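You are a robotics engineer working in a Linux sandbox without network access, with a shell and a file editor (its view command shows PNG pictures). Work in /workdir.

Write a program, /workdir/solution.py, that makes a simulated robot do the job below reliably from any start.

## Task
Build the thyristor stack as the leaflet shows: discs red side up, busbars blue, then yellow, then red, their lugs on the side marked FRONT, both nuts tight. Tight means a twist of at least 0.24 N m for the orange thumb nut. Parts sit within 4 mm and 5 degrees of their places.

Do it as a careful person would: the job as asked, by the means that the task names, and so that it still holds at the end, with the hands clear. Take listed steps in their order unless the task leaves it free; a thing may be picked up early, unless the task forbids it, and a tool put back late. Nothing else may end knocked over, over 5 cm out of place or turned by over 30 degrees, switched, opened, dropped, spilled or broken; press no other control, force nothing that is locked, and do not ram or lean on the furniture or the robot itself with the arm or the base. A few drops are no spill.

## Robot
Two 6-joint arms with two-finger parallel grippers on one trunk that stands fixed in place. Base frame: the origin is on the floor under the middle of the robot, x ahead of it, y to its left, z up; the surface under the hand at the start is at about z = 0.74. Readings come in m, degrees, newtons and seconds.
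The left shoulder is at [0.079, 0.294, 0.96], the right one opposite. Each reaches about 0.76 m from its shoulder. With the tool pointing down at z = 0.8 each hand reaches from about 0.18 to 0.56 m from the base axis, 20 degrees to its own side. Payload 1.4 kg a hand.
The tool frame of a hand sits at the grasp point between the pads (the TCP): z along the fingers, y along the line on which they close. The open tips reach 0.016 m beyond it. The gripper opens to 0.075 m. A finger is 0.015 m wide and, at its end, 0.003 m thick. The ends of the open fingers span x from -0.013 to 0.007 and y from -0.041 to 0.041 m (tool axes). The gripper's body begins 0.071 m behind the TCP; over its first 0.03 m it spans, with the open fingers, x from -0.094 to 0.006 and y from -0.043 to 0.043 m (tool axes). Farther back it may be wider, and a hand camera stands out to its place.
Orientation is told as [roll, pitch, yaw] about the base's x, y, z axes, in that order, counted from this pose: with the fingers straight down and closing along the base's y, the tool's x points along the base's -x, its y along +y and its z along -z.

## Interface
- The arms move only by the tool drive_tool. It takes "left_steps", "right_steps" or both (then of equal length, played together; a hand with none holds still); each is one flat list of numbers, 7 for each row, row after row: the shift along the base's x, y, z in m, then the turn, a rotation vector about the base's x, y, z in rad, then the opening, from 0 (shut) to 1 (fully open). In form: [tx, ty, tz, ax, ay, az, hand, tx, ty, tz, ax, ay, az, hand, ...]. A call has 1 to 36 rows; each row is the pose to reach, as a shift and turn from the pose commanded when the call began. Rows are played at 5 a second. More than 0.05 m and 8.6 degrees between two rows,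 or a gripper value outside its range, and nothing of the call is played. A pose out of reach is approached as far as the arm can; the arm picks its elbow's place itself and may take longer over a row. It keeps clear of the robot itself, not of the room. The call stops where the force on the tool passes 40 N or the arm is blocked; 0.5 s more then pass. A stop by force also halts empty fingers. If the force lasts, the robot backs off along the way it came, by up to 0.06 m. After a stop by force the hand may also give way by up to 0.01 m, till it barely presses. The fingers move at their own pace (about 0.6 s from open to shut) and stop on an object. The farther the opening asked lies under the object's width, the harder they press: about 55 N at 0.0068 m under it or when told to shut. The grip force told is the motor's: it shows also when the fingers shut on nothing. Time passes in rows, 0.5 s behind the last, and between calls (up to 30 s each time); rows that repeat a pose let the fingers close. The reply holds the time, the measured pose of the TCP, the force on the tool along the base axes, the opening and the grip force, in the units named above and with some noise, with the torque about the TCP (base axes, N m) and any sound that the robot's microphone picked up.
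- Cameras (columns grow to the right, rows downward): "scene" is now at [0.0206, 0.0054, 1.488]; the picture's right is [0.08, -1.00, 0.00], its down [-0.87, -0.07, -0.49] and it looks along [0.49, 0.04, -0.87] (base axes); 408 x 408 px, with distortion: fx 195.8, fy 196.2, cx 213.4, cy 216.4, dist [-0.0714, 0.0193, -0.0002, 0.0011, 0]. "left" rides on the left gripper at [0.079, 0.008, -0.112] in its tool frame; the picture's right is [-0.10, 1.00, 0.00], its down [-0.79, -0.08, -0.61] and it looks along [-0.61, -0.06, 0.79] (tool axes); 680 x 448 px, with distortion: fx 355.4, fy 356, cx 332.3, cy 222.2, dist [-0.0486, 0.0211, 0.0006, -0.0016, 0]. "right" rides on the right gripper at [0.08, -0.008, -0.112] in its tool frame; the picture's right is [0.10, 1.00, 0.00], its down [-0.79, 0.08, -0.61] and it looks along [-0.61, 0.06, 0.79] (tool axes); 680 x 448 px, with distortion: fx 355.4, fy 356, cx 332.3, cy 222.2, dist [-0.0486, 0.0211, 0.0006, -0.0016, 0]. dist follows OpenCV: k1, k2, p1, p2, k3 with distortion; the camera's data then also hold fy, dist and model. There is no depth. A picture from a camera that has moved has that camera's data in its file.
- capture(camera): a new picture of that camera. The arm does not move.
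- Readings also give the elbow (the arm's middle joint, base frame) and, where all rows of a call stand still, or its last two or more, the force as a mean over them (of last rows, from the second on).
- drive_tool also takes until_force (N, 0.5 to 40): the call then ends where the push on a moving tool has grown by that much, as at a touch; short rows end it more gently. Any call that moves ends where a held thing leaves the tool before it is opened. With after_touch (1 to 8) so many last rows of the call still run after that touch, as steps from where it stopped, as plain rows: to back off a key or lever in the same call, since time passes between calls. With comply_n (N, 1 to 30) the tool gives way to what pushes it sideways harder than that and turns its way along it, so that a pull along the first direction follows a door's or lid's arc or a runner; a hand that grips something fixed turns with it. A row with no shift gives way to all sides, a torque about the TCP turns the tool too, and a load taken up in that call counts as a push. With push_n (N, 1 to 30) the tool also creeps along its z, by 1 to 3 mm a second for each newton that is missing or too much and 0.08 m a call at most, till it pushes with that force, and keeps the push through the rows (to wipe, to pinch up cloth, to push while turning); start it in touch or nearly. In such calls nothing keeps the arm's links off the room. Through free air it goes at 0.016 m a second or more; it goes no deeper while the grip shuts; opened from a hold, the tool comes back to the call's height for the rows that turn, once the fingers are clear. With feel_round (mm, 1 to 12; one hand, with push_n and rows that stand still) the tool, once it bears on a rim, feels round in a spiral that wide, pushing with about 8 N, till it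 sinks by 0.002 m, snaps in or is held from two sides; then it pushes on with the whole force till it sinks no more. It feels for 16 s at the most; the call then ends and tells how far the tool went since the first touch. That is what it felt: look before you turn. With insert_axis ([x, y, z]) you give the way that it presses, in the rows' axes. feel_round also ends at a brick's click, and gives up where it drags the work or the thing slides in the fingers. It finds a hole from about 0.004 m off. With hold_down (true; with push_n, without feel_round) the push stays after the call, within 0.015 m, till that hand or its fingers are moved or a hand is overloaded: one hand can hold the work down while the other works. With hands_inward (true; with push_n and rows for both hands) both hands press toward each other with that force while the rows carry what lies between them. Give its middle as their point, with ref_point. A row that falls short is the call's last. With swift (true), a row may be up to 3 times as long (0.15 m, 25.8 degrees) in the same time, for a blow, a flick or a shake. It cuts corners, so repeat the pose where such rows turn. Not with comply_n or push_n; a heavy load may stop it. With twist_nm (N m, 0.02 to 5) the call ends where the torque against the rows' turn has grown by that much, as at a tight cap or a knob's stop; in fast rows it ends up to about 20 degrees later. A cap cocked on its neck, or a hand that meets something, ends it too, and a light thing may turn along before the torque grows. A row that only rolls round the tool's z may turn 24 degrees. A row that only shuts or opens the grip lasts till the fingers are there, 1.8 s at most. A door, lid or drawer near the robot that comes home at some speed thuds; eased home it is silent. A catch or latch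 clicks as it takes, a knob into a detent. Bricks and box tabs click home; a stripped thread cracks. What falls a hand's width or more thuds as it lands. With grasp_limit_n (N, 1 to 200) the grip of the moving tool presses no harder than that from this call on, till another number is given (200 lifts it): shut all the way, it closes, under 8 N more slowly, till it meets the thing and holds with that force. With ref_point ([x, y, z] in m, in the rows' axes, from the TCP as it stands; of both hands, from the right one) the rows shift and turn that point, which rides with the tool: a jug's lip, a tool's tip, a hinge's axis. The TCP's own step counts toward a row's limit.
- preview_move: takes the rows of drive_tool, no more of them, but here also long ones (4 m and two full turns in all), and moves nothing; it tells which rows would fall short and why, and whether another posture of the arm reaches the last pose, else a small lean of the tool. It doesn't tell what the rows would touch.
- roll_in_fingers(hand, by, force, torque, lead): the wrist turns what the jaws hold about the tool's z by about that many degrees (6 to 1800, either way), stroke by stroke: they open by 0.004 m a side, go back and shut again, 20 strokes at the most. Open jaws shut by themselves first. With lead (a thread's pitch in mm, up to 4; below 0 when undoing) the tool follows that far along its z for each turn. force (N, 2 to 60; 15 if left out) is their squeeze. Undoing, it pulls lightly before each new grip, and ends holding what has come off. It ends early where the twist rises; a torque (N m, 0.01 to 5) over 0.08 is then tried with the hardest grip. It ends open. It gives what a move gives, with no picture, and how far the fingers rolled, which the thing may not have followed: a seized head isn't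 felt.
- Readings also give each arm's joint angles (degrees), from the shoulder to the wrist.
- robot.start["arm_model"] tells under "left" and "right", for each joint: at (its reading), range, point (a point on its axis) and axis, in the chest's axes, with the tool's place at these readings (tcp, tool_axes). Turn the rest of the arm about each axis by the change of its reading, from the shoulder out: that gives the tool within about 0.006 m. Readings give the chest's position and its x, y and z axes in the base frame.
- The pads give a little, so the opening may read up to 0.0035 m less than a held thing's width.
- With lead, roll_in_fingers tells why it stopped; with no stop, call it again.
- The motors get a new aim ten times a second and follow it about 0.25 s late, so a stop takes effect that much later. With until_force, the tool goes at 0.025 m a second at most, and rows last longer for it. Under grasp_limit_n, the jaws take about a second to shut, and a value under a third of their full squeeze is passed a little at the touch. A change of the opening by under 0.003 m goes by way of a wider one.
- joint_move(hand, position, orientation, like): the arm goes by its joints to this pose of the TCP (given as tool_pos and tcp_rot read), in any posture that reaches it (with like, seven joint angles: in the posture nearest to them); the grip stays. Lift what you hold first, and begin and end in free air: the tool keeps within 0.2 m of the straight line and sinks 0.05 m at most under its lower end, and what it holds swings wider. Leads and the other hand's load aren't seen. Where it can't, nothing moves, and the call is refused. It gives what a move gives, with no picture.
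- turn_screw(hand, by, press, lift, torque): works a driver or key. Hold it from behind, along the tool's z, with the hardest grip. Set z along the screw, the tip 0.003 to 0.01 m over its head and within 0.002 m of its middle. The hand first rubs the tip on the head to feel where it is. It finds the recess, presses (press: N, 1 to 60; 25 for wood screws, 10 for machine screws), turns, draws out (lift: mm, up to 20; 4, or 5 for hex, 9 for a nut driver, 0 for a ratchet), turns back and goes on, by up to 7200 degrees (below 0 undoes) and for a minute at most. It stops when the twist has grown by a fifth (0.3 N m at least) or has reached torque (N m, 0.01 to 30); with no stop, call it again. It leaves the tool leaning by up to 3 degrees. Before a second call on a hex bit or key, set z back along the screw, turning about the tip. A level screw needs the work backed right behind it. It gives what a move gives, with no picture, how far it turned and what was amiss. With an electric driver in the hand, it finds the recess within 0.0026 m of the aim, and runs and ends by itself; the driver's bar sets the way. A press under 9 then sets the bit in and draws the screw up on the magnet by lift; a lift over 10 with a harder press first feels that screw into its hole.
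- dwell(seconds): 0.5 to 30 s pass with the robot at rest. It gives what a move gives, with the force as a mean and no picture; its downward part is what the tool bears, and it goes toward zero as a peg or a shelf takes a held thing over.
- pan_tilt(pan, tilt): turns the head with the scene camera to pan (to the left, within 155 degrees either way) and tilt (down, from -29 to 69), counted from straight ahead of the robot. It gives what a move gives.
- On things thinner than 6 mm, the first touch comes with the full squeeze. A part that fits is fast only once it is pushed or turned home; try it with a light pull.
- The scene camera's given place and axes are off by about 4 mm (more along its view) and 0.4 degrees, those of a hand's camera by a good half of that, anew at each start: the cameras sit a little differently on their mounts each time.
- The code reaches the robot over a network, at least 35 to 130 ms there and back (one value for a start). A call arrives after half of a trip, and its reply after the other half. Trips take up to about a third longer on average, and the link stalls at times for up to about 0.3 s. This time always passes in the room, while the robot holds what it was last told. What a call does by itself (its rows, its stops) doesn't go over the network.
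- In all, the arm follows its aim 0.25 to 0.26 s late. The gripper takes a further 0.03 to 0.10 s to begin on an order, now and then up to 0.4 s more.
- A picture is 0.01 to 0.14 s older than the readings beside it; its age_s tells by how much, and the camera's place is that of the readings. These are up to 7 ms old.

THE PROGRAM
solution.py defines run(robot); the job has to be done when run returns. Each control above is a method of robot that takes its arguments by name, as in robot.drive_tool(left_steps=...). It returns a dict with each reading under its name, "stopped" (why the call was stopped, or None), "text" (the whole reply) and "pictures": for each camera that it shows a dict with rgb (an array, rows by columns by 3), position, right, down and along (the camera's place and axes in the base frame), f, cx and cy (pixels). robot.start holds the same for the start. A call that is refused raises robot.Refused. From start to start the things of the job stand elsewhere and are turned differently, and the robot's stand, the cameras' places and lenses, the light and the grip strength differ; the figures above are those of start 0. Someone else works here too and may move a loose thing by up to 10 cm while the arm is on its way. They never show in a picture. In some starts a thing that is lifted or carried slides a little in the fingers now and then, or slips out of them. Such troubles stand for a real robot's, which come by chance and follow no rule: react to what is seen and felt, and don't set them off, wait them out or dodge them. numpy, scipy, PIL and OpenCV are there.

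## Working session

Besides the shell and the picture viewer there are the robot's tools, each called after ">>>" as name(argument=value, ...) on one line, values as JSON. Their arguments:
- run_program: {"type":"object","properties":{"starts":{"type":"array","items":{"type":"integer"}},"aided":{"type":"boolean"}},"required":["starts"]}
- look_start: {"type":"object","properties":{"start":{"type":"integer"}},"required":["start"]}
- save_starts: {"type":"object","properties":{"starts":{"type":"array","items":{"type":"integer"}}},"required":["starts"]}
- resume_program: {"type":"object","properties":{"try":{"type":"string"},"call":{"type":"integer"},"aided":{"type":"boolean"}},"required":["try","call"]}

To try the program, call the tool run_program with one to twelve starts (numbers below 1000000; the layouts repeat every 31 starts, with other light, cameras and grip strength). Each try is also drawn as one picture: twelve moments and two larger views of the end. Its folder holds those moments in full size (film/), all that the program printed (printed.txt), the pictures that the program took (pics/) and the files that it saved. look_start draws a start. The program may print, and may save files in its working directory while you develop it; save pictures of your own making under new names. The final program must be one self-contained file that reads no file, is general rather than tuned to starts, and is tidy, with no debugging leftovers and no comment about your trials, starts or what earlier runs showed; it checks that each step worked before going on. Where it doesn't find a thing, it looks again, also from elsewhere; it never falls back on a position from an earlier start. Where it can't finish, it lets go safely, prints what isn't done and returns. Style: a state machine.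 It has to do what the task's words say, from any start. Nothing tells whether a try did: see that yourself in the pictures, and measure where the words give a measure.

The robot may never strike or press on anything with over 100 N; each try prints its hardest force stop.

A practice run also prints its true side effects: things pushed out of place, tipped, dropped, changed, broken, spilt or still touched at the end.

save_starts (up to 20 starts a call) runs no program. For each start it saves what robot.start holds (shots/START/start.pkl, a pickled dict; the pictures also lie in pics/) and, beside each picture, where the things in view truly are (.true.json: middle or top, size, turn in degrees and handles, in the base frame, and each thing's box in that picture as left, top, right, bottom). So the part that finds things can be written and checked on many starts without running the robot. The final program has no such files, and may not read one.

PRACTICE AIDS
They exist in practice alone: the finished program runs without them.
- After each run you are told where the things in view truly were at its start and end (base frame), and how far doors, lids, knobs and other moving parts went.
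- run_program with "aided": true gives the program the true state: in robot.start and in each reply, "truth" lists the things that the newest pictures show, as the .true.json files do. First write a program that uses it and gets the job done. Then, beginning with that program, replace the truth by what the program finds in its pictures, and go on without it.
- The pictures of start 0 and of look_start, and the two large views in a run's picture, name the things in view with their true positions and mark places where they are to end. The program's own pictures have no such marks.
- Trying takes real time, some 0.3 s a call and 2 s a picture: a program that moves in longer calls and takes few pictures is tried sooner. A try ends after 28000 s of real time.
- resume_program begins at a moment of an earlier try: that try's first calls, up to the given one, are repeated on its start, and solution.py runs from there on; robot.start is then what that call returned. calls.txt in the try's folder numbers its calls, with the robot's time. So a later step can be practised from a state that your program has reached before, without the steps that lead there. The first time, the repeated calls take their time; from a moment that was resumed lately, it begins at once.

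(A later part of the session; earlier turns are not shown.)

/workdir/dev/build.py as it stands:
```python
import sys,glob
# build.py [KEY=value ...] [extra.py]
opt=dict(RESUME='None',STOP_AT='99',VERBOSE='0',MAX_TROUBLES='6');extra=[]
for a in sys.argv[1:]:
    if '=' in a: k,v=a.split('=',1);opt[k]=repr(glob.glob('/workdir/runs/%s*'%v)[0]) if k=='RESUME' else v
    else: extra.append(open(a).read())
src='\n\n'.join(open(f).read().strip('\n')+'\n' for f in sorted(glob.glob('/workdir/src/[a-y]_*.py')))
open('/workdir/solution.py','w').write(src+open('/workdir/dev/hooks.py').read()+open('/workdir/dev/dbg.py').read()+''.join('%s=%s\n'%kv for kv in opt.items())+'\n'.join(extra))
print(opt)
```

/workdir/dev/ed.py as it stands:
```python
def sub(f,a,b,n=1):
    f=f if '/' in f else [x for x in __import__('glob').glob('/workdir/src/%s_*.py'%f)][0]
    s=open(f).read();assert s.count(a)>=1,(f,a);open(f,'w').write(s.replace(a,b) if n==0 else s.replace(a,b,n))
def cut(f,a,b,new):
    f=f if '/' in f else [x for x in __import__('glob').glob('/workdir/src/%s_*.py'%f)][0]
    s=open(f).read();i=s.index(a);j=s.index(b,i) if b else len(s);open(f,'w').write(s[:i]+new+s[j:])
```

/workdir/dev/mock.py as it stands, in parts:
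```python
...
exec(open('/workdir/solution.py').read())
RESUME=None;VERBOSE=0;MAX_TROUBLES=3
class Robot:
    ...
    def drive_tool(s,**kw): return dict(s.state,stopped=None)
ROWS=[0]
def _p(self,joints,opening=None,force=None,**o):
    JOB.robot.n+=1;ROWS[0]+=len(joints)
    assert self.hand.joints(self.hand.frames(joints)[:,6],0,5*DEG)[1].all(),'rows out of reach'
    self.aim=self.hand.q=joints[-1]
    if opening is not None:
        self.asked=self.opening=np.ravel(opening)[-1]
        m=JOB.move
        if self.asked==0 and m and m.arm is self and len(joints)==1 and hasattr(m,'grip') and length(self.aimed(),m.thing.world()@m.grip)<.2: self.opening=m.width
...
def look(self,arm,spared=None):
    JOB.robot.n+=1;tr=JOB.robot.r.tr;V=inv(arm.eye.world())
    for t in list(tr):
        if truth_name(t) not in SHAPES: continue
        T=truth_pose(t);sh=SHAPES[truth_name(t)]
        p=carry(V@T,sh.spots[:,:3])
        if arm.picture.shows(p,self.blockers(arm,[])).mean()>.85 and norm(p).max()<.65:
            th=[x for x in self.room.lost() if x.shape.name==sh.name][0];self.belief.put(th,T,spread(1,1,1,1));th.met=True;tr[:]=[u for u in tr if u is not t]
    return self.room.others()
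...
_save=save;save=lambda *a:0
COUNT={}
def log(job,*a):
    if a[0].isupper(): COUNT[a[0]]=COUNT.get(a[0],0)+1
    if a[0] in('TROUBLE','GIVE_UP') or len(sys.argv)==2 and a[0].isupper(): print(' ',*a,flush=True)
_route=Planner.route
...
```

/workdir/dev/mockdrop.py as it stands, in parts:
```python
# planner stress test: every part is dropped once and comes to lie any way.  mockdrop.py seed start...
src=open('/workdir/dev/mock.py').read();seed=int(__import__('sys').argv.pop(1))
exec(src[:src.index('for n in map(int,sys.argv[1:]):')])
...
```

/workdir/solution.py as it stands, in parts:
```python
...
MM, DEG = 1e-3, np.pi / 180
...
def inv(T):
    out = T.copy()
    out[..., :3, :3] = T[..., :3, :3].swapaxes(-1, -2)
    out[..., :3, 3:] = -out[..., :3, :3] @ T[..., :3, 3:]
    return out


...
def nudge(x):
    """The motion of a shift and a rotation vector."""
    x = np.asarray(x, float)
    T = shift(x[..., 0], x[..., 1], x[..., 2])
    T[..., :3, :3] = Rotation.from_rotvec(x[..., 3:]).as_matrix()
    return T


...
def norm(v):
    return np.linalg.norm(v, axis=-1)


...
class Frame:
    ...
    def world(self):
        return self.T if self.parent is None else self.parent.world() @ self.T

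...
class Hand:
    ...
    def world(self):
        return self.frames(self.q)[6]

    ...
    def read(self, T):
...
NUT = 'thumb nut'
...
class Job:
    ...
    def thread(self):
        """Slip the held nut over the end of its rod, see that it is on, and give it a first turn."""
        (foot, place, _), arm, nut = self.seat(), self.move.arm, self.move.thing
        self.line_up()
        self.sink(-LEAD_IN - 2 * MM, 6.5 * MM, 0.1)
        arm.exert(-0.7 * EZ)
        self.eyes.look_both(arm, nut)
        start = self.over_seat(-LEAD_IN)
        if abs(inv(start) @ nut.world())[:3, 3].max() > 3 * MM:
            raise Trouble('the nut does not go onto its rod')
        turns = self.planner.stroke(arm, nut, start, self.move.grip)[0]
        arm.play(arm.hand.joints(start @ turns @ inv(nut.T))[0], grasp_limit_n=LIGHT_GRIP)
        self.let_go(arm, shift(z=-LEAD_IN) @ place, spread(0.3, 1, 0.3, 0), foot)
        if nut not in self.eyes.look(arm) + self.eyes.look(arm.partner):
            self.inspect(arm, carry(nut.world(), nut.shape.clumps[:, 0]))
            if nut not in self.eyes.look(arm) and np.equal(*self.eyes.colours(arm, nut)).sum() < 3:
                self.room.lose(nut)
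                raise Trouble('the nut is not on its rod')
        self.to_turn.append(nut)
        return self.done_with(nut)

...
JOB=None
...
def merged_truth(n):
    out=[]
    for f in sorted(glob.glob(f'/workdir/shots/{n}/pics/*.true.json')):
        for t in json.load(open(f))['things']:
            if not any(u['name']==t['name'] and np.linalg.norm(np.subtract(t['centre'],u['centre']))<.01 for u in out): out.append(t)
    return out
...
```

```bash
cd /workdir; python3 - <<'E'
s=open('/workdir/dev/mock.py').read()
if 'NOISE' not in s:
    s=s.replace("    JOB.robot.n+=1;tr=JOB.robot.r.tr;V=inv(arm.eye.world())\n","""    if NOISE:
        arm.hand.error[:6]=RNG.normal(size=6)*NOISE*np.array([.2,.3,.5,.6,.5,.5])*DEG
        if arm.held: arm.held.T=inv(JOB.move.grip)@nudge(RNG.normal(size=6)*NOISE*np.array([1.5*MM,1*MM,1.5*MM,DEG,DEG,DEG]))
    JOB.robot.n+=1;tr=JOB.robot.r.tr;V=inv(arm.eye.world())
""").replace("ROWS=[0]","ROWS=[0];NOISE=float(os.environ.get('NOISE',0));RNG=np.random.default_rng(int(os.environ.get('SEED',0)))")
    s=s.replace("    assert self.hand.joints","    assert NOISE or self.hand.joints").replace("MAX_TROUBLES=3","MAX_TROUBLES=8")
    s=s.replace("print(' ',*a,flush=True)","print(' ',*a,'|',len(job.stack),LAST[0],traceback.format_exc().count('') and [f.name for f in traceback.extract_tb(sys.exc_info()[2])] if a[0]=='TROUBLE' else '',flush=True)\n    if a[0] in('FETCH','HAUL'): LAST[0]=a[-1]").replace("COUNT={}","COUNT={};LAST=['']")
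    open('/workdir/dev/mock.py','w').write(s)
E
python3 - <<'E'
exec(open('/workdir/solution.py').read())
print([t['name'] for t in merged_truth(29)])
E
(cd /tmp/mk; NOISE=1 OMP_NUM_THREADS=1 timeout 560 python3 /workdir/dev/mock.py 24 26 5 0 2 4 6 8 10 12 14 16 18 > /tmp/mk/out.txt 2>&1 &) ; cd /tmp/mk2; NOISE=1 OMP_NUM_THREADS=1 timeout 560 python3 /workdir/dev/mock.py 25 27 28 30 1 3 7 9 11 13 15 17 19 20 > /tmp/mk2/out.txt 2>&1; sleep 5; cat /tmp/mk/out.txt /tmp/mk2/out.txt | grep -v "^Trouble\|^The stack" | cut -c1-260
```

```text
['brown insulator', 'blue-tipped busbar', 'cooling block', 'disc thyristor', 'yellow-tipped busbar', 'cooling block', 'disc thyristor', 'red-tipped busbar', 'cooling block', 'brown insulator', 'clamp bar', 'orange thumb nut', 'orange thumb nut', 'busbar rest', 'stack foot', 'leaflet']
start 24
  TROUBLE the nut does not go onto its rod | 12 thumb nut right cost 8.8 lean 52 at [ 0.  0. 11.] w31 from [ 14. 136.]/-2 to STACK tilt 0 z 188 ['run', 'thread']
  TROUBLE the nut does not go onto its rod | 12 thumb nut right cost 8.8 lean 52 at [ 0.  0. 11.] w31 from [ 14. 136.]/-2 to STACK tilt 0 z 188 ['run', 'thread']
  TROUBLE the nut does not go onto its rod | 12 thumb nut right cost 8.8 lean 52 at [ 0.  0. 11.] w31 from [ 14. 136.]/-2 to STACK tilt 0 z 188 ['run', 'thread']
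  TROUBLE the nut does not go onto its rod | 12 thumb nut right cost 10.0 lean 60 at [ 0. -0. 13.] w31 from [175. 109.]/-12 to STACK tilt 0 z 188 ['run', 'thread']
  TROUBLE the nut does not go onto its rod | 12 thumb nut right cost 10.0 lean 60 at [ 0. -0. 13.] w31 from [175. 109.]/-12 to STACK tilt 0 z 188 ['run', 'thread']
  TROUBLE the nut does not go onto its rod | 12 thumb nut right cost 10.0 lean 60 at [ 0. -0. 13.] w31 from [175. 109.]/-12 to STACK tilt 0 z 188 ['run', 'thread']
  TROUBLE the nut does not go onto its rod | 12 thumb nut right cost 8.2 lean 56 at [ 0.  0. 11.] w31 from [193. 117.]/-22 to STACK tilt 0 z 188 ['run', 'thread']
  TROUBLE the nut does not go onto its rod | 12 thumb nut right cost 8.2 lean 56 at [ 0.  0. 11.] w31 from [193. 117.]/-22 to STACK tilt 0 z 188 ['run', 'thread']
  TROUBLE the nut does not go onto its rod | 12 thumb nut right cost 8.2 lean 56 at [ 0.  0. 11.] w31 from [193. 117.]/-22 to STACK tilt 0 z 188 ['run', 'thread']
  calls 592 rows 2333 stack 11 search 6 haul 2 set_aside 9 42s
start 26
  TROUBLE the nut does not go onto its rod | 12 thumb nut right cost 8.5 lean 52 at [ 0.  0. 11.] w31 from [30. 99.]/7 to STACK tilt 0 z 188 ['run', 'thread']
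  TROUBLE the nut does not go onto its rod | 12 thumb nut right cost 8.5 lean 52 at [ 0.  0. 11.] w31 from [30. 99.]/7 to STACK tilt 0 z 188 ['run', 'thread']
  TROUBLE the nut does not go onto its rod | 12 thumb nut right cost 8.5 lean 52 at [ 0.  0. 11.] w31 from [30. 99.]/7 to STACK tilt 0 z 188 ['run', 'thread']
  TROUBLE the nut does not go onto its rod | 12 thumb nut right cost 8.0 lean 60 at [ 0.  0. 13.] w31 from [193. 164.]/-27 to STACK tilt 0 z 188 ['run', 'thread']
  TROUBLE the nut does not go onto its rod | 12 thumb nut right cost 8.0 lean 60 at [ 0.  0. 13.] w31 from [193. 164.]/-27 to STACK tilt 0 z 188 ['run', 'thread']
  TROUBLE the nut does not go onto its rod | 12 thumb nut right cost 8.0 lean 60 at [ 0.  0. 13.] w31 from [193. 164.]/-27 to STACK tilt 0 z 188 ['run', 'thread']
  TROUBLE the nut does not go onto its rod | 12 thumb nut right cost 8.2 lean 52 at [ 0. -0. 11.] w31 from [175. 136.]/-14 to STACK tilt 0 z 188 ['run', 'thread']
  TROUBLE the nut does not go onto its rod | 12 thumb nut right cost 8.2 lean 52 at [ 0. -0. 11.] w31 from [175. 136.]/-14 to STACK tilt 0 z 188 ['run', 'thread']
  TROUBLE the nut does not go onto its rod | 12 thumb nut right cost 8.2 lean 52 at [ 0. -0. 11.] w31 from [175. 136.]/-14 to STACK tilt 0 z 188 ['run', 'thread']
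  calls 546 rows 2144 stack 11 search 5 haul 2 set_aside 6 32s
start 5
  TROUBLE the nut does not go onto its rod | 12 thumb nut right cost 8.8 lean 52 at [ 0. -0. 11.] w31 from [69. 98.]/-124 to STACK tilt 0 z 188 ['run', 'thread']
  TROUBLE the nut does not go onto its rod | 12 thumb nut right cost 8.8 lean 52 at [ 0. -0. 11.] w31 from [69. 98.]/-124 to STACK tilt 0 z 188 ['run', 'thread']
  TROUBLE the nut does not go onto its rod | 12 thumb nut right cost 8.8 lean 52 at [ 0. -0. 11.] w31 from [69. 98.]/-124 to STACK tilt 0 z 188 ['run', 'thread']
  TROUBLE the nut does not go onto its rod | 12 thumb nut right cost 9.0 lean 56 at [ 0.  0. 11.] w31 from [250. 185.]/176 to STACK tilt 0 z 188 ['run', 'thread']
  TROUBLE the nut does not go onto its rod | 12 thumb nut right cost 9.0 lean 56 at [ 0.  0. 11.] w31 from [250. 185.]/176 to STACK tilt 0 z 188 ['run', 'thread']
  TROUBLE the nut does not go onto its rod | 12 thumb nut right cost 9.0 lean 56 at [ 0.  0. 11.] w31 from [250. 185.]/176 to STACK tilt 0 z 188 ['run', 'thread']
  TROUBLE the nut does not go onto its rod | 12 thumb nut right cost 7.6 lean 64 at [ 0.  0. 13.] w31 from [  66. -180.]/168 to STACK tilt 0 z 188 ['run', 'thread']
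  TROUBLE the nut does not go onto its rod | 12 thumb nut right cost 7.6 lean 64 at [ 0.  0. 13.] w31 from [  66. -180.]/168 to STACK tilt 0 z 188 ['run', 'thread']
  TROUBLE the nut does not go onto its rod | 13 thumb nut right cost 6.8 lean 48 at [ 0.  0. 11.] w31 from [-42.  91.]/-83 to STACK tilt 0 z 188 ['run', 'thread']
  calls 618 rows 2667 stack 12 search 6 haul 2 set_aside 4 30s
start 0
  TROUBLE the nut does not go onto its rod | 12 thumb nut right cost 8.9 lean 52 at [-0. -0. 11.] w31 from [ 58. 116.]/-158 to STACK tilt 0 z 188 ['run', 'thread']
  TROUBLE the nut does not go onto its rod | 12 thumb nut right cost 8.9 lean 52 at [-0. -0. 11.] w31 from [ 58. 116.]/-158 to STACK tilt 0 z 188 ['run', 'thread']
  TROUBLE the nut does not go onto its rod | 12 thumb nut right cost 8.9 lean 52 at [-0. -0. 11.] w31 from [ 58. 116.]/-158 to STACK tilt 0 z 188 ['run', 'thread']
  TROUBLE the nut does not go onto its rod | 12 thumb nut right cost 7.5 lean 64 at [-0. -0. 13.] w31 from [237. 196.]/133 to STACK tilt 0 z 188 ['run', 'thread']
  TROUBLE the nut does not go onto its rod | 13 thumb nut right cost 6.3 lean 44 at [ 0.  0. 11.] w31 from [-64. 124.]/-107 to STACK tilt 0 z 188 ['run', 'thread']
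  TROUBLE the nut does not go onto its rod | 13 thumb nut right cost 6.3 lean 44 at [ 0.  0. 11.] w31 from [-64. 124.]/-107 to STACK tilt 0 z 188 ['run', 'thread']
  TROUBLE the nut does not go onto its rod | 13 thumb nut right cost 6.3 lean 44 at [ 0.  0. 11.] w31 from [-64. 124.]/-107 to STACK tilt 0 z 188 ['run', 'thread']
  TROUBLE the nut does not go onto its rod | 13 thumb nut right cost 7.1 lean 44 at [ 0.  0. 11.] w31 from [ 93. -95.]/-88 to STACK tilt 0 z 188 ['run', 'thread']
  TROUBLE the nut does not go onto its rod | 13 thumb nut right cost 7.1 lean 44 at [ 0.  0. 11.] w31 from [ 93. -95.]/-88 to STACK tilt 0 z 188 ['run', 'thread']
  calls 653 rows 2817 stack 12 search 6 haul 2 set_aside 6 36s
start 2
  TROUBLE the nut does not go onto its rod | 12 thumb nut right cost 8.9 lean 52 at [ 0.  0. 11.] w31 from [-13. 124.]/159 to STACK tilt 0 z 188 ['run', 'thread']
  TROUBLE the nut does not go onto its rod | 12 thumb nut right cost 8.9 lean 52 at [ 0.  0. 11.] w31 from [-13. 124.]/159 to STACK tilt 0 z 188 ['run', 'thread']
  TROUBLE the nut does not go onto its rod | 12 thumb nut right cost 8.9 lean 52 at [ 0.  0. 11.] w31 from [-13. 124.]/159 to STACK tilt 0 z 188 ['run', 'thread']
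  TROUBLE the nut does not go onto its rod | 12 thumb nut right cost 9.6 lean 52 at [ 0.  0. 11.] w31 from [48. 91.]/12 to STACK tilt 0 z 188 ['run', 'thread']
  TROUBLE the nut does not go onto its rod | 12 thumb nut right cost 9.6 lean 52 at [ 0.  0. 11.] w31 from [48. 91.]/12 to STACK tilt 0 z 188 ['run', 'thread']
  TROUBLE the nut does not go onto its rod | 12 thumb nut right cost 9.6 lean 52 at [ 0.  0. 11.] w31 from [48. 91.]/12 to STACK tilt 0 z 188 ['run', 'thread']
  TROUBLE the nut does not go onto its rod | 12 thumb nut left cost 7.7 lean 64 at [-0.  0. 13.] w31 from [  21. -176.]/-53 to STACK tilt 0 z 188 ['run', 'thread']
  TROUBLE the nut does not go onto its rod | 12 thumb nut left cost 7.7 lean 64 at [-0.  0. 13.] w31 from [  21. -176.]/-53 to STACK tilt 0 z 188 ['run', 'thread']
  TROUBLE the nut does not go onto its rod | 12 thumb nut left cost 7.7 lean 64 at [-0.  0. 13.] w31 from [  21. -176.]/-53 to STACK tilt 0 z 188 ['run', 'thread']
  calls 544 rows 2129 stack 11 search 6 haul 2 set_aside 6 37s
start 4
  TROUBLE the nut does not go onto its rod | 13 thumb nut right cost 6.1 lean 44 at [ 0.  0. 11.] w31 from [-39. 125.]/6 to STACK tilt 0 z 188 ['run', 'thread']
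  TROUBLE the nut does not go onto its rod | 13 thumb nut right cost 6.1 lean 44 at [ 0.  0. 11.] w31 from [-39. 125.]/6 to STACK tilt 0 z 188 ['run', 'thread']
  TROUBLE the nut does not go onto its rod | 13 thumb nut right cost 6.1 lean 44 at [ 0.  0. 11.] w31 from [-39. 125.]/6 to STACK tilt 0 z 188 ['run', 'thread']
  calls 718 rows 3497 stack 13 search 5 haul 2 set_aside 7 32s
start 6
  TROUBLE the nut does not go onto its rod | 12 thumb nut right cost 5.8 lean 28 at [-0.  0. 10.] w31 from [-74. 110.]/9 to STACK tilt 0 z 188 ['run', 'thread']
  TROUBLE the nut does not go onto its rod | 12 thumb nut right cost 5.8 lean 28 at [-0.  0. 10.] w31 from [-74. 110.]/9 to STACK tilt 0 z 188 ['run', 'thread']
  TROUBLE the nut does not go onto its rod | 12 thumb nut right cost 5.8 lean 28 at [-0.  0. 10.] w31 from [-74. 110.]/9 to STACK tilt 0 z 188 ['run', 'thread']
  TROUBLE the nut does not go onto its rod | 12 thumb nut right cost 6.1 lean 40 at [ 0.  0. 11.] w31 from [ -59. -145.]/18 to STACK tilt 0 z 188 ['run', 'thread']
  TROUBLE the nut does not go onto its rod | 12 thumb nut right cost 6.1 lean 40 at [ 0.  0. 11.] w31 from [ -59. -145.]/18 to STACK tilt 0 z 188 ['run', 'thread']
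  TROUBLE the nut does not go onto its rod | 12 thumb nut right cost 6.1 lean 40 at [ 0.  0. 11.] w31 from [ -59. -145.]/18 to STACK tilt 0 z 188 ['run', 'thread']
  TROUBLE the nut does not go onto its rod | 12 thumb nut right cost 7.5 lean 28 at [ 0.  0. 10.] w31 from [ -67. -113.]/9 to STACK tilt 0 z 188 ['run', 'thread']
  TROUBLE the nut does not go onto its rod | 12 thumb nut right cost 7.5 lean 28 at [ 0.  0. 10.] w31 from [ -67. -113.]/9 to STACK tilt 0 z 188 ['run', 'thread']
  TROUBLE the nut does not go onto its rod | 12 thumb nut right cost 7.5 lean 28 at [ 0.  0. 10.] w31 from [ -67. -113.]/9 to STACK tilt 0 z 188 ['run', 'thread']
  calls 535 rows 2078 stack 11 search 5 haul 1 set_aside 6 35s
start 8
  TROUBLE the nut does not go onto its rod | 12 thumb nut right cost 7.1 lean 48 at [ 0.  0. 11.] w31 from [ -8. 125.]/-29 to STACK tilt 0 z 188 ['run', 'thread']
  TROUBLE the nut does not go onto its rod | 12 thumb nut right cost 7.1 lean 48 at [ 0.  0. 11.] w31 from [ -8. 125.]/-29 to STACK tilt 0 z 188 ['run', 'thread']
  TROUBLE the nut does not go onto its rod | 12 thumb nut right cost 7.1 lean 48 at [ 0.  0. 11.] w31 from [ -8. 125.]/-29 to STACK tilt 0 z 188 ['run', 'thread']
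  TROUBLE the nut does not go onto its rod | 12 thumb nut right cost 8.3 lean 44 at [ 0. -0. 11.] w31 from [  14. -157.]/-49 to STACK tilt 0 z 188 ['run', 'thread']
  TROUBLE the nut does not go onto its rod | 12 thumb nut right cost 8.3 lean 44 at [ 0. -0. 11.] w31 from [  14. -157.]/-49 to STACK tilt 0 z 188 ['run', 'thread']
  TROUBLE the nut does not go onto its rod | 12 thumb nut right cost 8.3 lean 44 at [ 0. -0. 11.] w31 from [  14. -157.]/-49 to STACK tilt 0 z 188 ['run', 'thread']
  TROUBLE the nut does not go onto its rod | 12 thumb nut right cost 8.0 lean 44 at [ 0.  0. 11.] w31 from [  58. -145.]/-55 to STACK tilt 0 z 188 ['run', 'thread']
  TROUBLE the nut does not go onto its rod | 12 thumb nut right cost 8.0 lean 44 at [ 0.  0. 11.] w31 from [  58. -145.]/-55 to STACK tilt 0 z 188 ['run', 'thread']
  TROUBLE the nut does not go onto its rod | 12 thumb nut right cost 8.0 lean 44 at [ 0.  0. 11.] w31 from [  58. -145.]/-55 to STACK tilt 0 z 188 ['run', 'thread']
  calls 507 rows 1990 stack 11 search 8 haul 2 set_aside 3 26s
start 10
  TROUBLE the nut does not go onto its rod | 12 thumb nut right cost 6.4 lean 44 at [-0. -0. 11.] w31 from [76. 98.]/129 to STACK tilt 0 z 188 ['run', 'thread']
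  TROUBLE the nut does not go onto its rod | 12 thumb nut right cost 6.4 lean 44 at [-0. -0. 11.] w31 from [76. 98.]/129 to STACK tilt 0 z 188 ['run', 'thread']
  TROUBLE the nut does not go onto its rod | 12 thumb nut right cost 6.4 lean 44 at [-0. -0. 11.] w31 from [76. 98.]/129 to STACK tilt 0 z 188 ['run', 'thread']
  TROUBLE the nut does not go onto its rod | 12 thumb nut right cost 9.1 lean 48 at [-0.  0. 11.] w31 from [  58. -124.]/154 to STACK tilt 0 z 188 ['run', 'thread']
  TROUBLE the nut does not go onto its rod | 12 thumb nut right cost 9.1 lean 48 at [-0.  0. 11.] w31 from [  58. -124.]/154 to STACK tilt 0 z 188 ['run', 'thread']
  TROUBLE the nut does not go onto its rod | 12 thumb nut right cost 9.1 lean 48 at [-0.  0. 11.] w31 from [  58. -124.]/154 to STACK tilt 0 z 188 ['run', 'thread']
  TROUBLE the nut does not go onto its rod | 12 thumb nut left cost 7.9 lean 48 at [-0.  0. 11.] w31 from [ -33. -184.]/177 to STACK tilt 0 z 188 ['run', 'thread']
  TROUBLE the nut does not go onto its rod | 12 thumb nut left cost 7.9 lean 48 at [-0.  0. 11.] w31 from [ -33. -184.]/177 to STACK tilt 0 z 188 ['run', 'thread']
  TROUBLE the nut does not go onto its rod | 12 thumb nut left cost 7.9 lean 48 at [-0.  0. 11.] w31 from [ -33. -184.]/177 to STACK tilt 0 z 188 ['run', 'thread']
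  calls 519 rows 2100 stack 11 search 5 haul 1 set_aside 5 34s
start 12
  TROUBLE the nut does not go onto its rod | 12 thumb nut right cost 8.9 lean 52 at [-0.  0. 11.] w31 from [40. 99.]/1 to STACK tilt 0 z 188 ['run', 'thread']
  TROUBLE the nut does not go onto its rod | 12 thumb nut right cost 8.9 lean 52 at [-0.  0. 11.] w31 from [40. 99.]/1 to STACK tilt 0 z 188 ['run', 'thread']
  TROUBLE the nut does not go onto its rod | 12 thumb nut right cost 8.9 lean 52 at [-0.  0. 11.] w31 from [40. 99.]/1 to STACK tilt 0 z 188 ['run', 'thread']
  TROUBLE the nut does not go onto its rod | 12 thumb nut right cost 7.9 lean 52 at [-0.  0. 11.] w31 from [244. 153.]/-49 to STACK tilt 0 z 188 ['run', 'thread']
  TROUBLE the nut does not go onto its rod | 12 thumb nut right cost 7.9 lean 52 at [-0.  0. 11.] w31 from [244. 153.]/-49 to STACK tilt 0 z 188 ['run', 'thread']
  TROUBLE the nut does not go onto its rod | 12 thumb nut right cost 7.9 lean 52 at [-0.  0. 11.] w31 from [244. 153.]/-49 to STACK tilt 0 z 188 ['run', 'thread']
  TROUBLE the nut does not go onto its rod | 12 thumb nut right cost 7.8 lean 64 at [ 0. -0. 13.] w31 from [190. 105.]/-26 to STACK tilt 0 z 188 ['run', 'thread']
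  TROUBLE the nut does not go onto its rod | 12 thumb nut right cost 7.8 lean 64 at [ 0. -0. 13.] w31 from [190. 105.]/-26 to STACK tilt 0 z 188 ['run', 'thread']
  TROUBLE the nut does not go onto its rod | 12 thumb nut right cost 7.8 lean 64 at [ 0. -0. 13.] w31 from [190. 105.]/-26 to STACK tilt 0 z 188 ['run', 'thread']
  calls 530 rows 2028 stack 11 search 6 haul 2 set_aside 5 33s
start 14
  TROUBLE the nut does not go onto its rod | 12 thumb nut right cost 6.6 lean 44 at [ 0.  0. 11.] w31 from [-33. 110.]/18 to STACK tilt 0 z 188 ['run', 'thread']
  TROUBLE the nut does not go onto its rod | 12 thumb nut right cost 6.6 lean 44 at [ 0.  0. 11.] w31 from [-33. 110.]/18 to STACK tilt 0 z 188 ['run', 'thread']
< truncated lines 109-148 >
...nut right cost 7.0 lean 48 at [ 0. -0. 11.] w31 from [-50.  87.]/25 to STACK tilt 0 z 188 ['run', 'thread']
  TROUBLE the nut does not go onto its rod | 13 thumb nut right cost 7.0 lean 48 at [ 0. -0. 11.] w31 from [-50.  87.]/25 to STACK tilt 0 z 188 ['run', 'thread']
  TROUBLE the nut does not go onto its rod | 13 thumb nut right cost 7.0 lean 48 at [ 0. -0. 11.] w31 from [-50.  87.]/25 to STACK tilt 0 z 188 ['run', 'thread']
  calls 634 rows 2837 stack 12 search 5 haul 2 set_aside 5 35s
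start 30
  calls 587 rows 3012 stack 13 search 5 haul 1 set_aside 2 39s
start 1
  TROUBLE the nut does not go onto its rod | 12 thumb nut right cost 8.6 lean 52 at [ 0.  0. 11.] w31 from [-48. 102.]/83 to STACK tilt 0 z 188 ['run', 'thread']
  TROUBLE the nut does not go onto its rod | 12 thumb nut right cost 8.6 lean 52 at [ 0.  0. 11.] w31 from [-48. 102.]/83 to STACK tilt 0 z 188 ['run', 'thread']
  TROUBLE the nut does not go onto its rod | 12 thumb nut right cost 8.6 lean 52 at [ 0.  0. 11.] w31 from [-48. 102.]/83 to STACK tilt 0 z 188 ['run', 'thread']
  TROUBLE the nut does not go onto its rod | 12 thumb nut left cost 7.3 lean 60 at [-0.  0. 13.] w31 from [ -23. -195.]/46 to STACK tilt 0 z 188 ['run', 'thread']
  TROUBLE the nut does not go onto its rod | 12 thumb nut left cost 7.3 lean 60 at [-0.  0. 13.] w31 from [ -23. -195.]/46 to STACK tilt 0 z 188 ['run', 'thread']
  TROUBLE the nut does not go onto its rod | 12 thumb nut left cost 7.3 lean 60 at [-0.  0. 13.] w31 from [ -23. -195.]/46 to STACK tilt 0 z 188 ['run', 'thread']
  TROUBLE the nut does not go onto its rod | 12 thumb nut left cost 7.1 lean 64 at [-0.  0. 13.] w31 from [ -59. -154.]/56 to STACK tilt 0 z 188 ['run', 'thread']
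  TROUBLE the nut does not go onto its rod | 12 thumb nut left cost 7.1 lean 64 at [-0.  0. 13.] w31 from [ -59. -154.]/56 to STACK tilt 0 z 188 ['run', 'thread']
  TROUBLE the nut does not go onto its rod | 12 thumb nut left cost 7.1 lean 64 at [-0.  0. 13.] w31 from [ -59. -154.]/56 to STACK tilt 0 z 188 ['run', 'thread']
  calls 603 rows 2283 stack 11 search 8 haul 1 set_aside 10 49s
start 3
  TROUBLE the nut does not go onto its rod | 12 thumb nut right cost 8.9 lean 52 at [ 0.  0. 11.] w31 from [-48. 148.]/139 to STACK tilt 0 z 188 ['run', 'thread']
  TROUBLE the nut does not go onto its rod | 12 thumb nut right cost 8.9 lean 52 at [ 0.  0. 11.] w31 from [-48. 148.]/139 to STACK tilt 0 z 188 ['run', 'thread']
  TROUBLE the nut does not go onto its rod | 12 thumb nut right cost 8.9 lean 52 at [ 0.  0. 11.] w31 from [-48. 148.]/139 to STACK tilt 0 z 188 ['run', 'thread']
  TROUBLE the nut does not go onto its rod | 12 thumb nut right cost 8.0 lean 60 at [-0.  0. 13.] w31 from [153.  89.]/136 to STACK tilt 0 z 188 ['run', 'thread']
  TROUBLE the nut does not go onto its rod | 12 thumb nut right cost 8.0 lean 60 at [-0.  0. 13.] w31 from [153.  89.]/136 to STACK tilt 0 z 188 ['run', 'thread']
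  TROUBLE the nut does not go onto its rod | 12 thumb nut right cost 8.0 lean 60 at [-0.  0. 13.] w31 from [153.  89.]/136 to STACK tilt 0 z 188 ['run', 'thread']
  TROUBLE the nut does not go onto its rod | 12 thumb nut right cost 7.8 lean 56 at [ 0.  0. 11.] w31 from [197. 157.]/106 to STACK tilt 0 z 188 ['run', 'thread']
  TROUBLE the nut does not go onto its rod | 12 thumb nut right cost 7.8 lean 56 at [ 0.  0. 11.] w31 from [197. 157.]/106 to STACK tilt 0 z 188 ['run', 'thread']
  TROUBLE the nut does not go onto its rod | 12 thumb nut right cost 7.8 lean 56 at [ 0.  0. 11.] w31 from [197. 157.]/106 to STACK tilt 0 z 188 ['run', 'thread']
  calls 573 rows 2217 stack 11 search 6 haul 2 set_aside 8 45s
start 7
  TROUBLE the nut does not go onto its rod | 12 thumb nut right cost 6.4 lean 44 at [-0.  0. 11.] w31 from [-74.  96.]/-9 to STACK tilt 0 z 188 ['run', 'thread']
  TROUBLE the nut does not go onto its rod | 12 thumb nut right cost 6.4 lean 44 at [-0.  0. 11.] w31 from [-74.  96.]/-9 to STACK tilt 0 z 188 ['run', 'thread']
  TROUBLE the nut does not go onto its rod | 12 thumb nut right cost 6.4 lean 44 at [-0.  0. 11.] w31 from [-74.  96.]/-9 to STACK tilt 0 z 188 ['run', 'thread']
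  TROUBLE the nut does not go onto its rod | 12 thumb nut right cost 8.4 lean 48 at [ 0.  0. 11.] w31 from [ -93. -114.]/-26 to STACK tilt 0 z 188 ['run', 'thread']
  TROUBLE the nut does not go onto its rod | 13 thumb nut right cost 6.5 lean 10 at [-0.  0.  9.] w31 from [52. 84.]/-21 to STACK tilt 0 z 188 ['run', 'thread']
  TROUBLE the nut does not go onto its rod | 13 thumb nut right cost 6.5 lean 10 at [-0.  0.  9.] w31 from [52. 84.]/-21 to STACK tilt 0 z 188 ['run', 'thread']
  calls 688 rows 3375 stack 13 search 5 haul 1 set_aside 3 27s
start 9
  TROUBLE the nut does not go onto its rod | 12 thumb nut right cost 6.4 lean 48 at [-0.  0. 11.] w31 from [ 11. 125.]/129 to STACK tilt 0 z 188 ['run', 'thread']
  TROUBLE the nut does not go onto its rod | 12 thumb nut right cost 6.4 lean 48 at [-0.  0. 11.] w31 from [ 11. 125.]/129 to STACK tilt 0 z 188 ['run', 'thread']
  TROUBLE the nut does not go onto its rod | 12 thumb nut right cost 6.4 lean 48 at [-0.  0. 11.] w31 from [ 11. 125.]/129 to STACK tilt 0 z 188 ['run', 'thread']
  TROUBLE the nut does not go onto its rod | 12 thumb nut right cost 6.9 lean 48 at [ 0.  0. 11.] w31 from [-50. 135.]/-31 to STACK tilt 0 z 188 ['run', 'thread']
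  TROUBLE the nut does not go onto its rod | 12 thumb nut right cost 6.9 lean 48 at [ 0.  0. 11.] w31 from [-50. 135.]/-31 to STACK tilt 0 z 188 ['run', 'thread']
  TROUBLE the nut does not go onto its rod | 12 thumb nut right cost 6.9 lean 48 at [ 0.  0. 11.] w31 from [-50. 135.]/-31 to STACK tilt 0 z 188 ['run', 'thread']
  TROUBLE the nut does not go onto its rod | 12 thumb nut right cost 7.8 lean 44 at [ 0.  0. 11.] w31 from [ -96. -114.]/-24 to STACK tilt 0 z 188 ['run', 'thread']
  TROUBLE the nut does not go onto its rod | 12 thumb nut right cost 7.8 lean 44 at [ 0.  0. 11.] w31 from [ -96. -114.]/-24 to STACK tilt 0 z 188 ['run', 'thread']
  TROUBLE the nut does not go onto its rod | 12 thumb nut right cost 7.8 lean 44 at [ 0.  0. 11.] w31 from [ -96. -114.]/-24 to STACK tilt 0 z 188 ['run', 'thread']
  calls 546 rows 2159 stack 11 search 5 haul 1 set_aside 7 35s
start 11
  TROUBLE the nut does not go onto its rod | 12 thumb nut right cost 8.5 lean 52 at [ 0.  0. 11.] w31 from [-28. 141.]/40 to STACK tilt 0 z 188 ['run', 'thread']
  TROUBLE the nut does not go onto its rod | 12 thumb nut right cost 8.5 lean 52 at [ 0.  0. 11.] w31 from [-28. 141.]/40 to STACK tilt 0 z 188 ['run', 'thread']
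  TROUBLE the nut does not go onto its rod | 12 thumb nut right cost 8.5 lean 52 at [ 0.  0. 11.] w31 from [-28. 141.]/40 to STACK tilt 0 z 188 ['run', 'thread']
  TROUBLE the nut does not go onto its rod | 12 thumb nut right cost 7.7 lean 60 at [ 0. -0. 13.] w31 from [208. 129.]/34 to STACK tilt 0 z 188 ['run', 'thread']
  TROUBLE the nut does not go onto its rod | 13 thumb nut right cost 5.9 lean 44 at [-0. -0. 11.] w31 from [ 46. 127.]/24 to STACK tilt 0 z 188 ['run', 'thread']
  TROUBLE the nut does not go onto its rod | 13 thumb nut right cost 5.9 lean 44 at [-0. -0. 11.] w31 from [ 46. 127.]/24 to STACK tilt 0 z 188 ['run', 'thread']
  TROUBLE the nut does not go onto its rod | 13 thumb nut right cost 5.9 lean 44 at [-0. -0. 11.] w31 from [ 46. 127.]/24 to STACK tilt 0 z 188 ['run', 'thread']
  TROUBLE the nut does not go onto its rod | 13 thumb nut right cost 7.6 lean 44 at [-0.  0. 11.] w31 from [87. 89.]/25 to STACK tilt 0 z 188 ['run', 'thread']
  TROUBLE the nut does not go onto its rod | 13 thumb nut right cost 7.6 lean 44 at [-0.  0. 11.] w31 from [87. 89.]/25 to STACK tilt 0 z 188 ['run', 'thread']
  calls 648 rows 2747 stack 12 search 5 haul 2 set_aside 6 33s
start 13
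  TROUBLE the nut does not go onto its rod | 12 thumb nut left cost 9.1 lean 52 at [ 0.  0. 11.] w31 from [-127.   81.]/11 to STACK tilt 0 z 188 ['run', 'thread']
  TROUBLE the nut does not go onto its rod | 12 thumb nut left cost 9.1 lean 52 at [ 0.  0. 11.] w31 from [-127.   81.]/11 to STACK tilt 0 z 188 ['run', 'thread']
  TROUBLE the nut does not go onto its rod | 12 thumb nut left cost 9.1 lean 52 at [ 0.  0. 11.] w31 from [-127.   81.]/11 to STACK tilt 0 z 188 ['run', 'thread']
  TROUBLE the nut does not go onto its rod | 12 thumb nut right cost 9.5 lean 48 at [-0.  0. 11.] w31 from [ 13. 127.]/-22 to STACK tilt 0 z 188 ['run', 'thread']
  TROUBLE the nut does not go onto its rod | 13 thumb nut right cost 5.9 lean 44 at [ 0.  0. 11.] w31 from [ -37. -152.]/15 to STACK tilt 0 z 188 ['run', 'thread']
  TROUBLE the nut does not go onto its rod | 13 thumb nut right cost 5.9 lean 44 at [ 0.  0. 11.] w31 from [ -37. -152.]/15 to STACK tilt 0 z 188 ['run', 'thread']
  calls 700 rows 3415 stack 13 search 5 haul 2 set_aside 3 30s
start 15
  TROUBLE the nut does not go onto its rod | 12 thumb nut right cost 8.9 lean 52 at [-0.  0. 11.] w31 from [ 56. 121.]/23 to STACK tilt 0 z 188 ['run', 'thread']
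  TROUBLE the nut does not go onto its rod | 12 thumb nut right cost 8.9 lean 52 at [-0.  0. 11.] w31 from [ 56. 121.]/23 to STACK tilt 0 z 188 ['run', 'thread']
  TROUBLE the nut does not go onto its rod | 12 thumb nut right cost 8.9 lean 52 at [-0.  0. 11.] w31 from [ 56. 121.]/23 to STACK tilt 0 z 188 ['run', 'thread']
  TROUBLE the nut does not go onto its rod | 12 thumb nut right cost 8.4 lean 56 at [ 0.  0. 13.] w31 from [189. 165.]/-17 to STACK tilt 0 z 188 ['run', 'thread']
  TROUBLE the nut does not go onto its rod | 12 thumb nut right cost 8.4 lean 56 at [ 0.  0. 13.] w31 from [189. 165.]/-17 to STACK tilt 0 z 188 ['run', 'thread']
  TROUBLE the nut does not go onto its rod | 12 thumb nut right cost 8.4 lean 56 at [ 0.  0. 13.] w31 from [189. 165.]/-17 to STACK tilt 0 z 188 ['run', 'thread']
  TROUBLE the nut does not go onto its rod | 13 thumb nut right cost 6.4 lean 44 at [ 0.  0. 11.] w31 from [-10.  95.]/-86 to STACK tilt 0 z 188 ['run', 'thread']
  TROUBLE the nut does not go onto its rod | 13 thumb nut right cost 6.4 lean 44 at [ 0.  0. 11.] w31 from [-10.  95.]/-86 to STACK tilt 0 z 188 ['run', 'thread']
  TROUBLE the nut does not go onto its rod | 13 thumb nut right cost 6.4 lean 44 at [ 0.  0. 11.] w31 from [-10.  95.]/-86 to STACK tilt 0 z 188 ['run', 'thread']
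  calls 690 rows 2856 stack 12 search 6 haul 3 set_aside 8 51s
start 17
  TROUBLE the nut does not go onto its rod | 12 thumb nut right cost 8.7 lean 52 at [ 0. -0. 11.] w31 from [31. 99.]/-159 to STACK tilt 0 z 188 ['run', 'thread']
  TROUBLE the nut does not go onto its rod | 12 thumb nut right cost 8.7 lean 52 at [ 0. -0. 11.] w31 from [31. 99.]/-159 to STACK tilt 0 z 188 ['run', 'thread']
  TROUBLE the nut does not go onto its rod | 12 thumb nut right cost 8.7 lean 52 at [ 0. -0. 11.] w31 from [31. 99.]/-159 to STACK tilt 0 z 188 ['run', 'thread']
  TROUBLE the nut does not go onto its rod | 12 thumb nut right cost 7.3 lean 60 at [ 0.  0. 13.] w31 from [247. 119.]/145 to STACK tilt 0 z 188 ['run', 'thread']
  TROUBLE the nut does not go onto its rod | 12 thumb nut right cost 7.3 lean 60 at [ 0.  0. 13.] w31 from [247. 119.]/145 to STACK tilt 0 z 188 ['run', 'thread']
  TROUBLE the nut does not go onto its rod | 12 thumb nut right cost 7.3 lean 60 at [ 0.  0. 13.] w31 from [247. 119.]/145 to STACK tilt 0 z 188 ['run', 'thread']
  TROUBLE the nut does not go onto its rod | 12 thumb nut right cost 8.2 lean 56 at [ 0. -0. 11.] w31 from [243.   8.]/-166 to STACK tilt 0 z 188 ['run', 'thread']
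  TROUBLE the nut does not go onto its rod | 12 thumb nut right cost 8.2 lean 56 at [ 0. -0. 11.] w31 from [243.   8.]/-166 to STACK tilt 0 z 188 ['run', 'thread']
  TROUBLE the nut does not go onto its rod | 12 thumb nut right cost 8.2 lean 56 at [ 0. -0. 11.] w31 from [243.   8.]/-166 to STACK tilt 0 z 188 ['run', 'thread']
  calls 557 rows 2215 stack 11 search 5 haul 2 set_aside 7 39s
start 19
  TROUBLE the nut does not go onto its rod | 12 thumb nut right cost 6.7 lean 48 at [ 0. -0. 11.] w31 from [60. 87.]/-54 to STACK tilt 0 z 188 ['run', 'thread']
  TROUBLE the nut does not go onto its rod | 12 thumb nut right cost 6.7 lean 48 at [ 0. -0. 11.] w31 from [60. 87.]/-54 to STACK tilt 0 z 188 ['run', 'thread']
  TROUBLE the nut does not go onto its rod | 12 thumb nut right cost 6.7 lean 48 at [ 0. -0. 11.] w31 from [60. 87.]/-54 to STACK tilt 0 z 188 ['run', 'thread']
  TROUBLE the nut does not go onto its rod | 12 thumb nut left cost 7.8 lean 52 at [ 0.  0. 11.] w31 from [-121. -124.]/-82 to STACK tilt 0 z 188 ['run', 'thread']
  TROUBLE the nut does not go onto its rod | 13 thumb nut right cost 6.8 lean 48 at [-0.  0. 11.] w31 from [-132.   64.]/22 to STACK tilt 0 z 188 ['run', 'thread']
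  TROUBLE the nut does not go onto its rod | 13 thumb nut right cost 6.8 lean 48 at [-0.  0. 11.] w31 from [-132.   64.]/22 to STACK tilt 0 z 188 ['run', 'thread']
  TROUBLE the nut does not go onto its rod | 13 thumb nut right cost 6.8 lean 48 at [-0.  0. 11.] w31 from [-132.   64.]/22 to STACK tilt 0 z 188 ['run', 'thread']
  TROUBLE the nut does not go onto its rod | 13 thumb nut right cost 6.1 lean 40 at [ 0.  0. 11.] w31 from [  34. -156.]/-8 to STACK tilt 0 z 188 ['run', 'thread']
  TROUBLE the nut does not go onto its rod | 13 thumb nut right cost 6.1 lean 40 at [ 0.  0. 11.] w31 from [  34. -156.]/-8 to STACK tilt 0 z 188 ['run', 'thread']
  calls 622 rows 2614 stack 12 search 5 haul 1 set_aside 5 35s
start 20
  TROUBLE the nut does not go onto its rod | 12 thumb nut right cost 5.9 lean 44 at [-0. -0. 11.] w31 from [-59. 136.]/27 to STACK tilt 0 z 188 ['run', 'thread']
  TROUBLE the nut does not go onto its rod | 12 thumb nut right cost 5.9 lean 44 at [-0. -0. 11.] w31 from [-59. 136.]/27 to STACK tilt 0 z 188 ['run', 'thread']
  TROUBLE the nut does not go onto its rod | 12 thumb nut right cost 5.9 lean 44 at [-0. -0. 11.] w31 from [-59. 136.]/27 to STACK tilt 0 z 188 ['run', 'thread']
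  TROUBLE the nut does not go onto its rod | 12 thumb nut right cost 7.9 lean 35 at [ 0. -0. 10.] w31 from [ -82. -136.]/50 to STACK tilt 0 z 188 ['run', 'thread']
  TROUBLE the nut does not go onto its rod | 12 thumb nut right cost 7.9 lean 35 at [ 0. -0. 10.] w31 from [ -82. -136.]/50 to STACK tilt 0 z 188 ['run', 'thread']
  TROUBLE the nut does not go onto its rod | 12 thumb nut right cost 7.9 lean 35 at [ 0. -0. 10.] w31 from [ -82. -136.]/50 to STACK tilt 0 z 188 ['run', 'thread']
  TROUBLE the nut does not go onto its rod | 12 thumb nut right cost 7.4 lean 56 at [ 0.  0. 13.] w31 from [ -63. -149.]/45 to STACK tilt 0 z 188 ['run', 'thread']
  TROUBLE the nut does not go onto its rod | 12 thumb nut right cost 7.4 lean 56 at [ 0.  0. 13.] w31 from [ -63. -149.]/45 to STACK tilt 0 z 188 ['run', 'thread']
  TROUBLE the nut does not go onto its rod | 12 thumb nut right cost 7.4 lean 56 at [ 0.  0. 13.] w31 from [ -63. -149.]/45 to STACK tilt 0 z 188 ['run', 'thread']
  calls 487 rows 1874 stack 11 search 6 haul 1 set_aside 3 24s
```

```bash
cd /workdir; cat > /tmp/e3.py <<'E'
exec(open('/workdir/dev/ed.py').read())
sub('m','''        if abs(inv(start) @ nut.world())[:3, 3].max() > 3 * MM:
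''','''        off = (inv(start) @ nut.world())[:3, 3]
        if norm(off[:2]) > 6 * MM or off[2] > 3.5 * MM:
''')
s=open('/workdir/dev/mock.py').read()
s=s.replace("    if NOISE:\n","    if NOISE and not(arm.held or arm.partner.held) or NOISE and JOB.move.thing.shape.name!=NUT:\n");open('/workdir/dev/mock.py','w').write(s)
E
python3 /tmp/e3.py; cat /tmp/mk/out.txt /tmp/mk2/out.txt | grep "TROUBLE\|route fails\|Error" | grep -v "onto its rod" | cut -c1-260; python3 - <<'E'
exec(open('/workdir/solution.py').read())
for t in merged_truth(29): print(t['name'],t['centre'],t['yaw'],t['tilt'])
E
```

```text
brown insulator [0.47, 0.062, 0.749] 36.0 0
blue-tipped busbar [0.3, -0.105, 0.762] -175.0 0
cooling block [0.505, 0.195, 0.752] -149.0 0
disc thyristor [0.416, 0.105, 0.75] -53.0 0
yellow-tipped busbar [0.369, -0.187, 0.762] -136.0 0
cooling block [0.561, 0.119, 0.752] -129.0 0
disc thyristor [0.343, 0.025, 0.75] -157.0 0
red-tipped busbar [0.438, -0.259, 0.762] -136.0 0
cooling block [0.655, 0.096, 0.752] 51.0 0
brown insulator [0.396, -0.041, 0.749] -132.0 0
clamp bar [0.686, 0.001, 0.745] -115.0 0
orange thumb nut [0.582, -0.092, 0.75] -144.0 0
orange thumb nut [0.555, -0.157, 0.75] -162.0 0
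busbar rest [0.381, -0.199, 0.745] -136.0 0
stack foot [0.509, -0.057, 0.834] -135.0 0
leaflet [0.691, -0.245, 0.873] -138.0 0
```

```bash
cd /workdir; python3 dev/build.py MAX_TROUBLES=20 >/dev/null; cd /tmp/mk; OMP_NUM_THREADS=1 timeout 300 python3 /workdir/dev/mock.py 29 2>&1 | grep -v "CHOOSE\|BRING\|LOWER\|CHECK\|SEARCH\|RUN_DOWN" | cut -c1-170 | tail -32; cat /workdir/src/e_room.py | sed -n '/def search_anew/,/def within_reach/p'
```

```text
  FETCH 20s thumb nut right cost 6.5 lean 48 at [ 0.  0. 11.] w31 from [ 38. 103.]/-27 to STACK tilt 0 z 188 | 12 clamp bar right cost 3.1 lean 40 at [-0. -0.  7.] w30 fr
  THREAD 20s  | 12 thumb nut right cost 6.5 lean 48 at [ 0.  0. 11.] w31 from [ 38. 103.]/-27 to STACK tilt 0 z 188 
  REACH_NUT 20s  | 13 thumb nut right cost 6.5 lean 48 at [ 0.  0. 11.] w31 from [ 38. 103.]/-27 to STACK tilt 0 z 188 
  LEAVE_NUT 20s  | 13 thumb nut right cost 6.5 lean 48 at [ 0.  0. 11.] w31 from [ 38. 103.]/-27 to STACK tilt 0 z 188 
  FETCH 22s thumb nut right cost 5.0 lean 54 at [-3. -2. 11.] w31 from [-27.  76.]/-9 to [ -42. -163.]/-34 RIGHT tilt 0 -> 1 fall 19 | 13 thumb nut right cost 6.5 lean 48
  SET_ASIDE 23s  | 13 thumb nut right cost 5.0 lean 54 at [-3. -2. 11.] w31 from [-27.  76.]/-9 to [ -42. -163.]/-34 RIGHT tilt 0 -> 1 fall 19 
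  TROUBLE the thumb nut is not found | 13 thumb nut right cost 5.0 lean 54 at [-3. -2. 11.] w31 from [-27.  76.]/-9 to [ -42. -163.]/-34 RIGHT tilt 0 -> 1 fall 19 ['run',
Trouble: the thumb nut is not found.
  RECOVER 27s  | 13 thumb nut right cost 5.0 lean 54 at [-3. -2. 11.] w31 from [-27.  76.]/-9 to [ -42. -163.]/-34 RIGHT tilt 0 -> 1 fall 19 
  TROUBLE the thumb nut is not found | 13 thumb nut right cost 5.0 lean 54 at [-3. -2. 11.] w31 from [-27.  76.]/-9 to [ -42. -163.]/-34 RIGHT tilt 0 -> 1 fall 19 ['run',
Trouble: the thumb nut is not found.
  RECOVER 29s  | 13 thumb nut right cost 5.0 lean 54 at [-3. -2. 11.] w31 from [-27.  76.]/-9 to [ -42. -163.]/-34 RIGHT tilt 0 -> 1 fall 19 
  TROUBLE the thumb nut is not found | 13 thumb nut right cost 5.0 lean 54 at [-3. -2. 11.] w31 from [-27.  76.]/-9 to [ -42. -163.]/-34 RIGHT tilt 0 -> 1 fall 19 ['run',
Trouble: the thumb nut is not found.
  RECOVER 31s  | 13 thumb nut right cost 5.0 lean 54 at [-3. -2. 11.] w31 from [-27.  76.]/-9 to [ -42. -163.]/-34 RIGHT tilt 0 -> 1 fall 19 
  TROUBLE the thumb nut is not found | 13 thumb nut right cost 5.0 lean 54 at [-3. -2. 11.] w31 from [-27.  76.]/-9 to [ -42. -163.]/-34 RIGHT tilt 0 -> 1 fall 19 ['run',
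Trouble: the thumb nut is not found.
  RECOVER 33s  | 13 thumb nut right cost 5.0 lean 54 at [-3. -2. 11.] w31 from [-27.  76.]/-9 to [ -42. -163.]/-34 RIGHT tilt 0 -> 1 fall 19 
  TROUBLE the thumb nut is not found | 13 thumb nut right cost 5.0 lean 54 at [-3. -2. 11.] w31 from [-27.  76.]/-9 to [ -42. -163.]/-34 RIGHT tilt 0 -> 1 fall 19 ['run',
Trouble: the thumb nut is not found.
  RECOVER 34s  | 13 thumb nut right cost 5.0 lean 54 at [-3. -2. 11.] w31 from [-27.  76.]/-9 to [ -42. -163.]/-34 RIGHT tilt 0 -> 1 fall 19 
  TROUBLE the thumb nut is not found | 13 thumb nut right cost 5.0 lean 54 at [-3. -2. 11.] w31 from [-27.  76.]/-9 to [ -42. -163.]/-34 RIGHT tilt 0 -> 1 fall 19 ['run',
Trouble: the thumb nut is not found.
  RECOVER 37s  | 13 thumb nut right cost 5.0 lean 54 at [-3. -2. 11.] w31 from [-27.  76.]/-9 to [ -42. -163.]/-34 RIGHT tilt 0 -> 1 fall 19 
  TROUBLE the thumb nut is not found | 13 thumb nut right cost 5.0 lean 54 at [-3. -2. 11.] w31 from [-27.  76.]/-9 to [ -42. -163.]/-34 RIGHT tilt 0 -> 1 fall 19 ['run',
Trouble: the thumb nut is not found.
  RECOVER 39s  | 13 thumb nut right cost 5.0 lean 54 at [-3. -2. 11.] w31 from [-27.  76.]/-9 to [ -42. -163.]/-34 RIGHT tilt 0 -> 1 fall 19 
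  TROUBLE the thumb nut is not found | 13 thumb nut right cost 5.0 lean 54 at [-3. -2. 11.] w31 from [-27.  76.]/-9 to [ -42. -163.]/-34 RIGHT tilt 0 -> 1 fall 19 ['run',
Trouble: the thumb nut is not found.
  RECOVER 40s  | 13 thumb nut right cost 5.0 lean 54 at [-3. -2. 11.] w31 from [-27.  76.]/-9 to [ -42. -163.]/-34 RIGHT tilt 0 -> 1 fall 19 
  TROUBLE the thumb nut is not found | 13 thumb nut right cost 5.0 lean 54 at [-3. -2. 11.] w31 from [-27.  76.]/-9 to [ -42. -163.]/-34 RIGHT tilt 0 -> 1 fall 19 ['run',
  calls 674 rows 3716 stack 12 search 96 haul 2 set_aside 3 42s
    def search_anew(self):
        """Each patch of the bench near the arms is worth a look; more, near where a thing was last known."""
        half = self.mat.shape.corners.max(0) - 20 * MM
        points = carry(self.mat.T, np.stack(grid(*[spaced(-end, end, 25 * MM) for end in half[:2]], [0]), 1))
        card = moved_solids(self.leaflet.T, self.leaflet.shape.solids)
        behind = hidden(self.shoulders.mean(0), points + 0.01 * EZ, card)
        self.patches = points[self.within_reach(points, 0.8) & ~behind]
        self.worth, self.visits = np.full(len(self.patches), UNSEEN), np.zeros(len(self.patches))
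        for thing in self.lost():
            if thing.met:
                self.worth[norm((self.patches - thing.middle())[:, :2]) < 0.07] = ODD

    def looks_owed(self):
        return np.maximum(self.worth - self.visits, 0)

    def within_reach(self, points, reach):
```

```bash
cd /workdir; python3 dev/build.py MAX_TROUBLES=20; rm -rf /tmp/src_026; cp -r src /tmp/src_026
```

```text
{'RESUME': 'None', 'STOP_AT': '99', 'VERBOSE': '0', 'MAX_TROUBLES': '20'}
```

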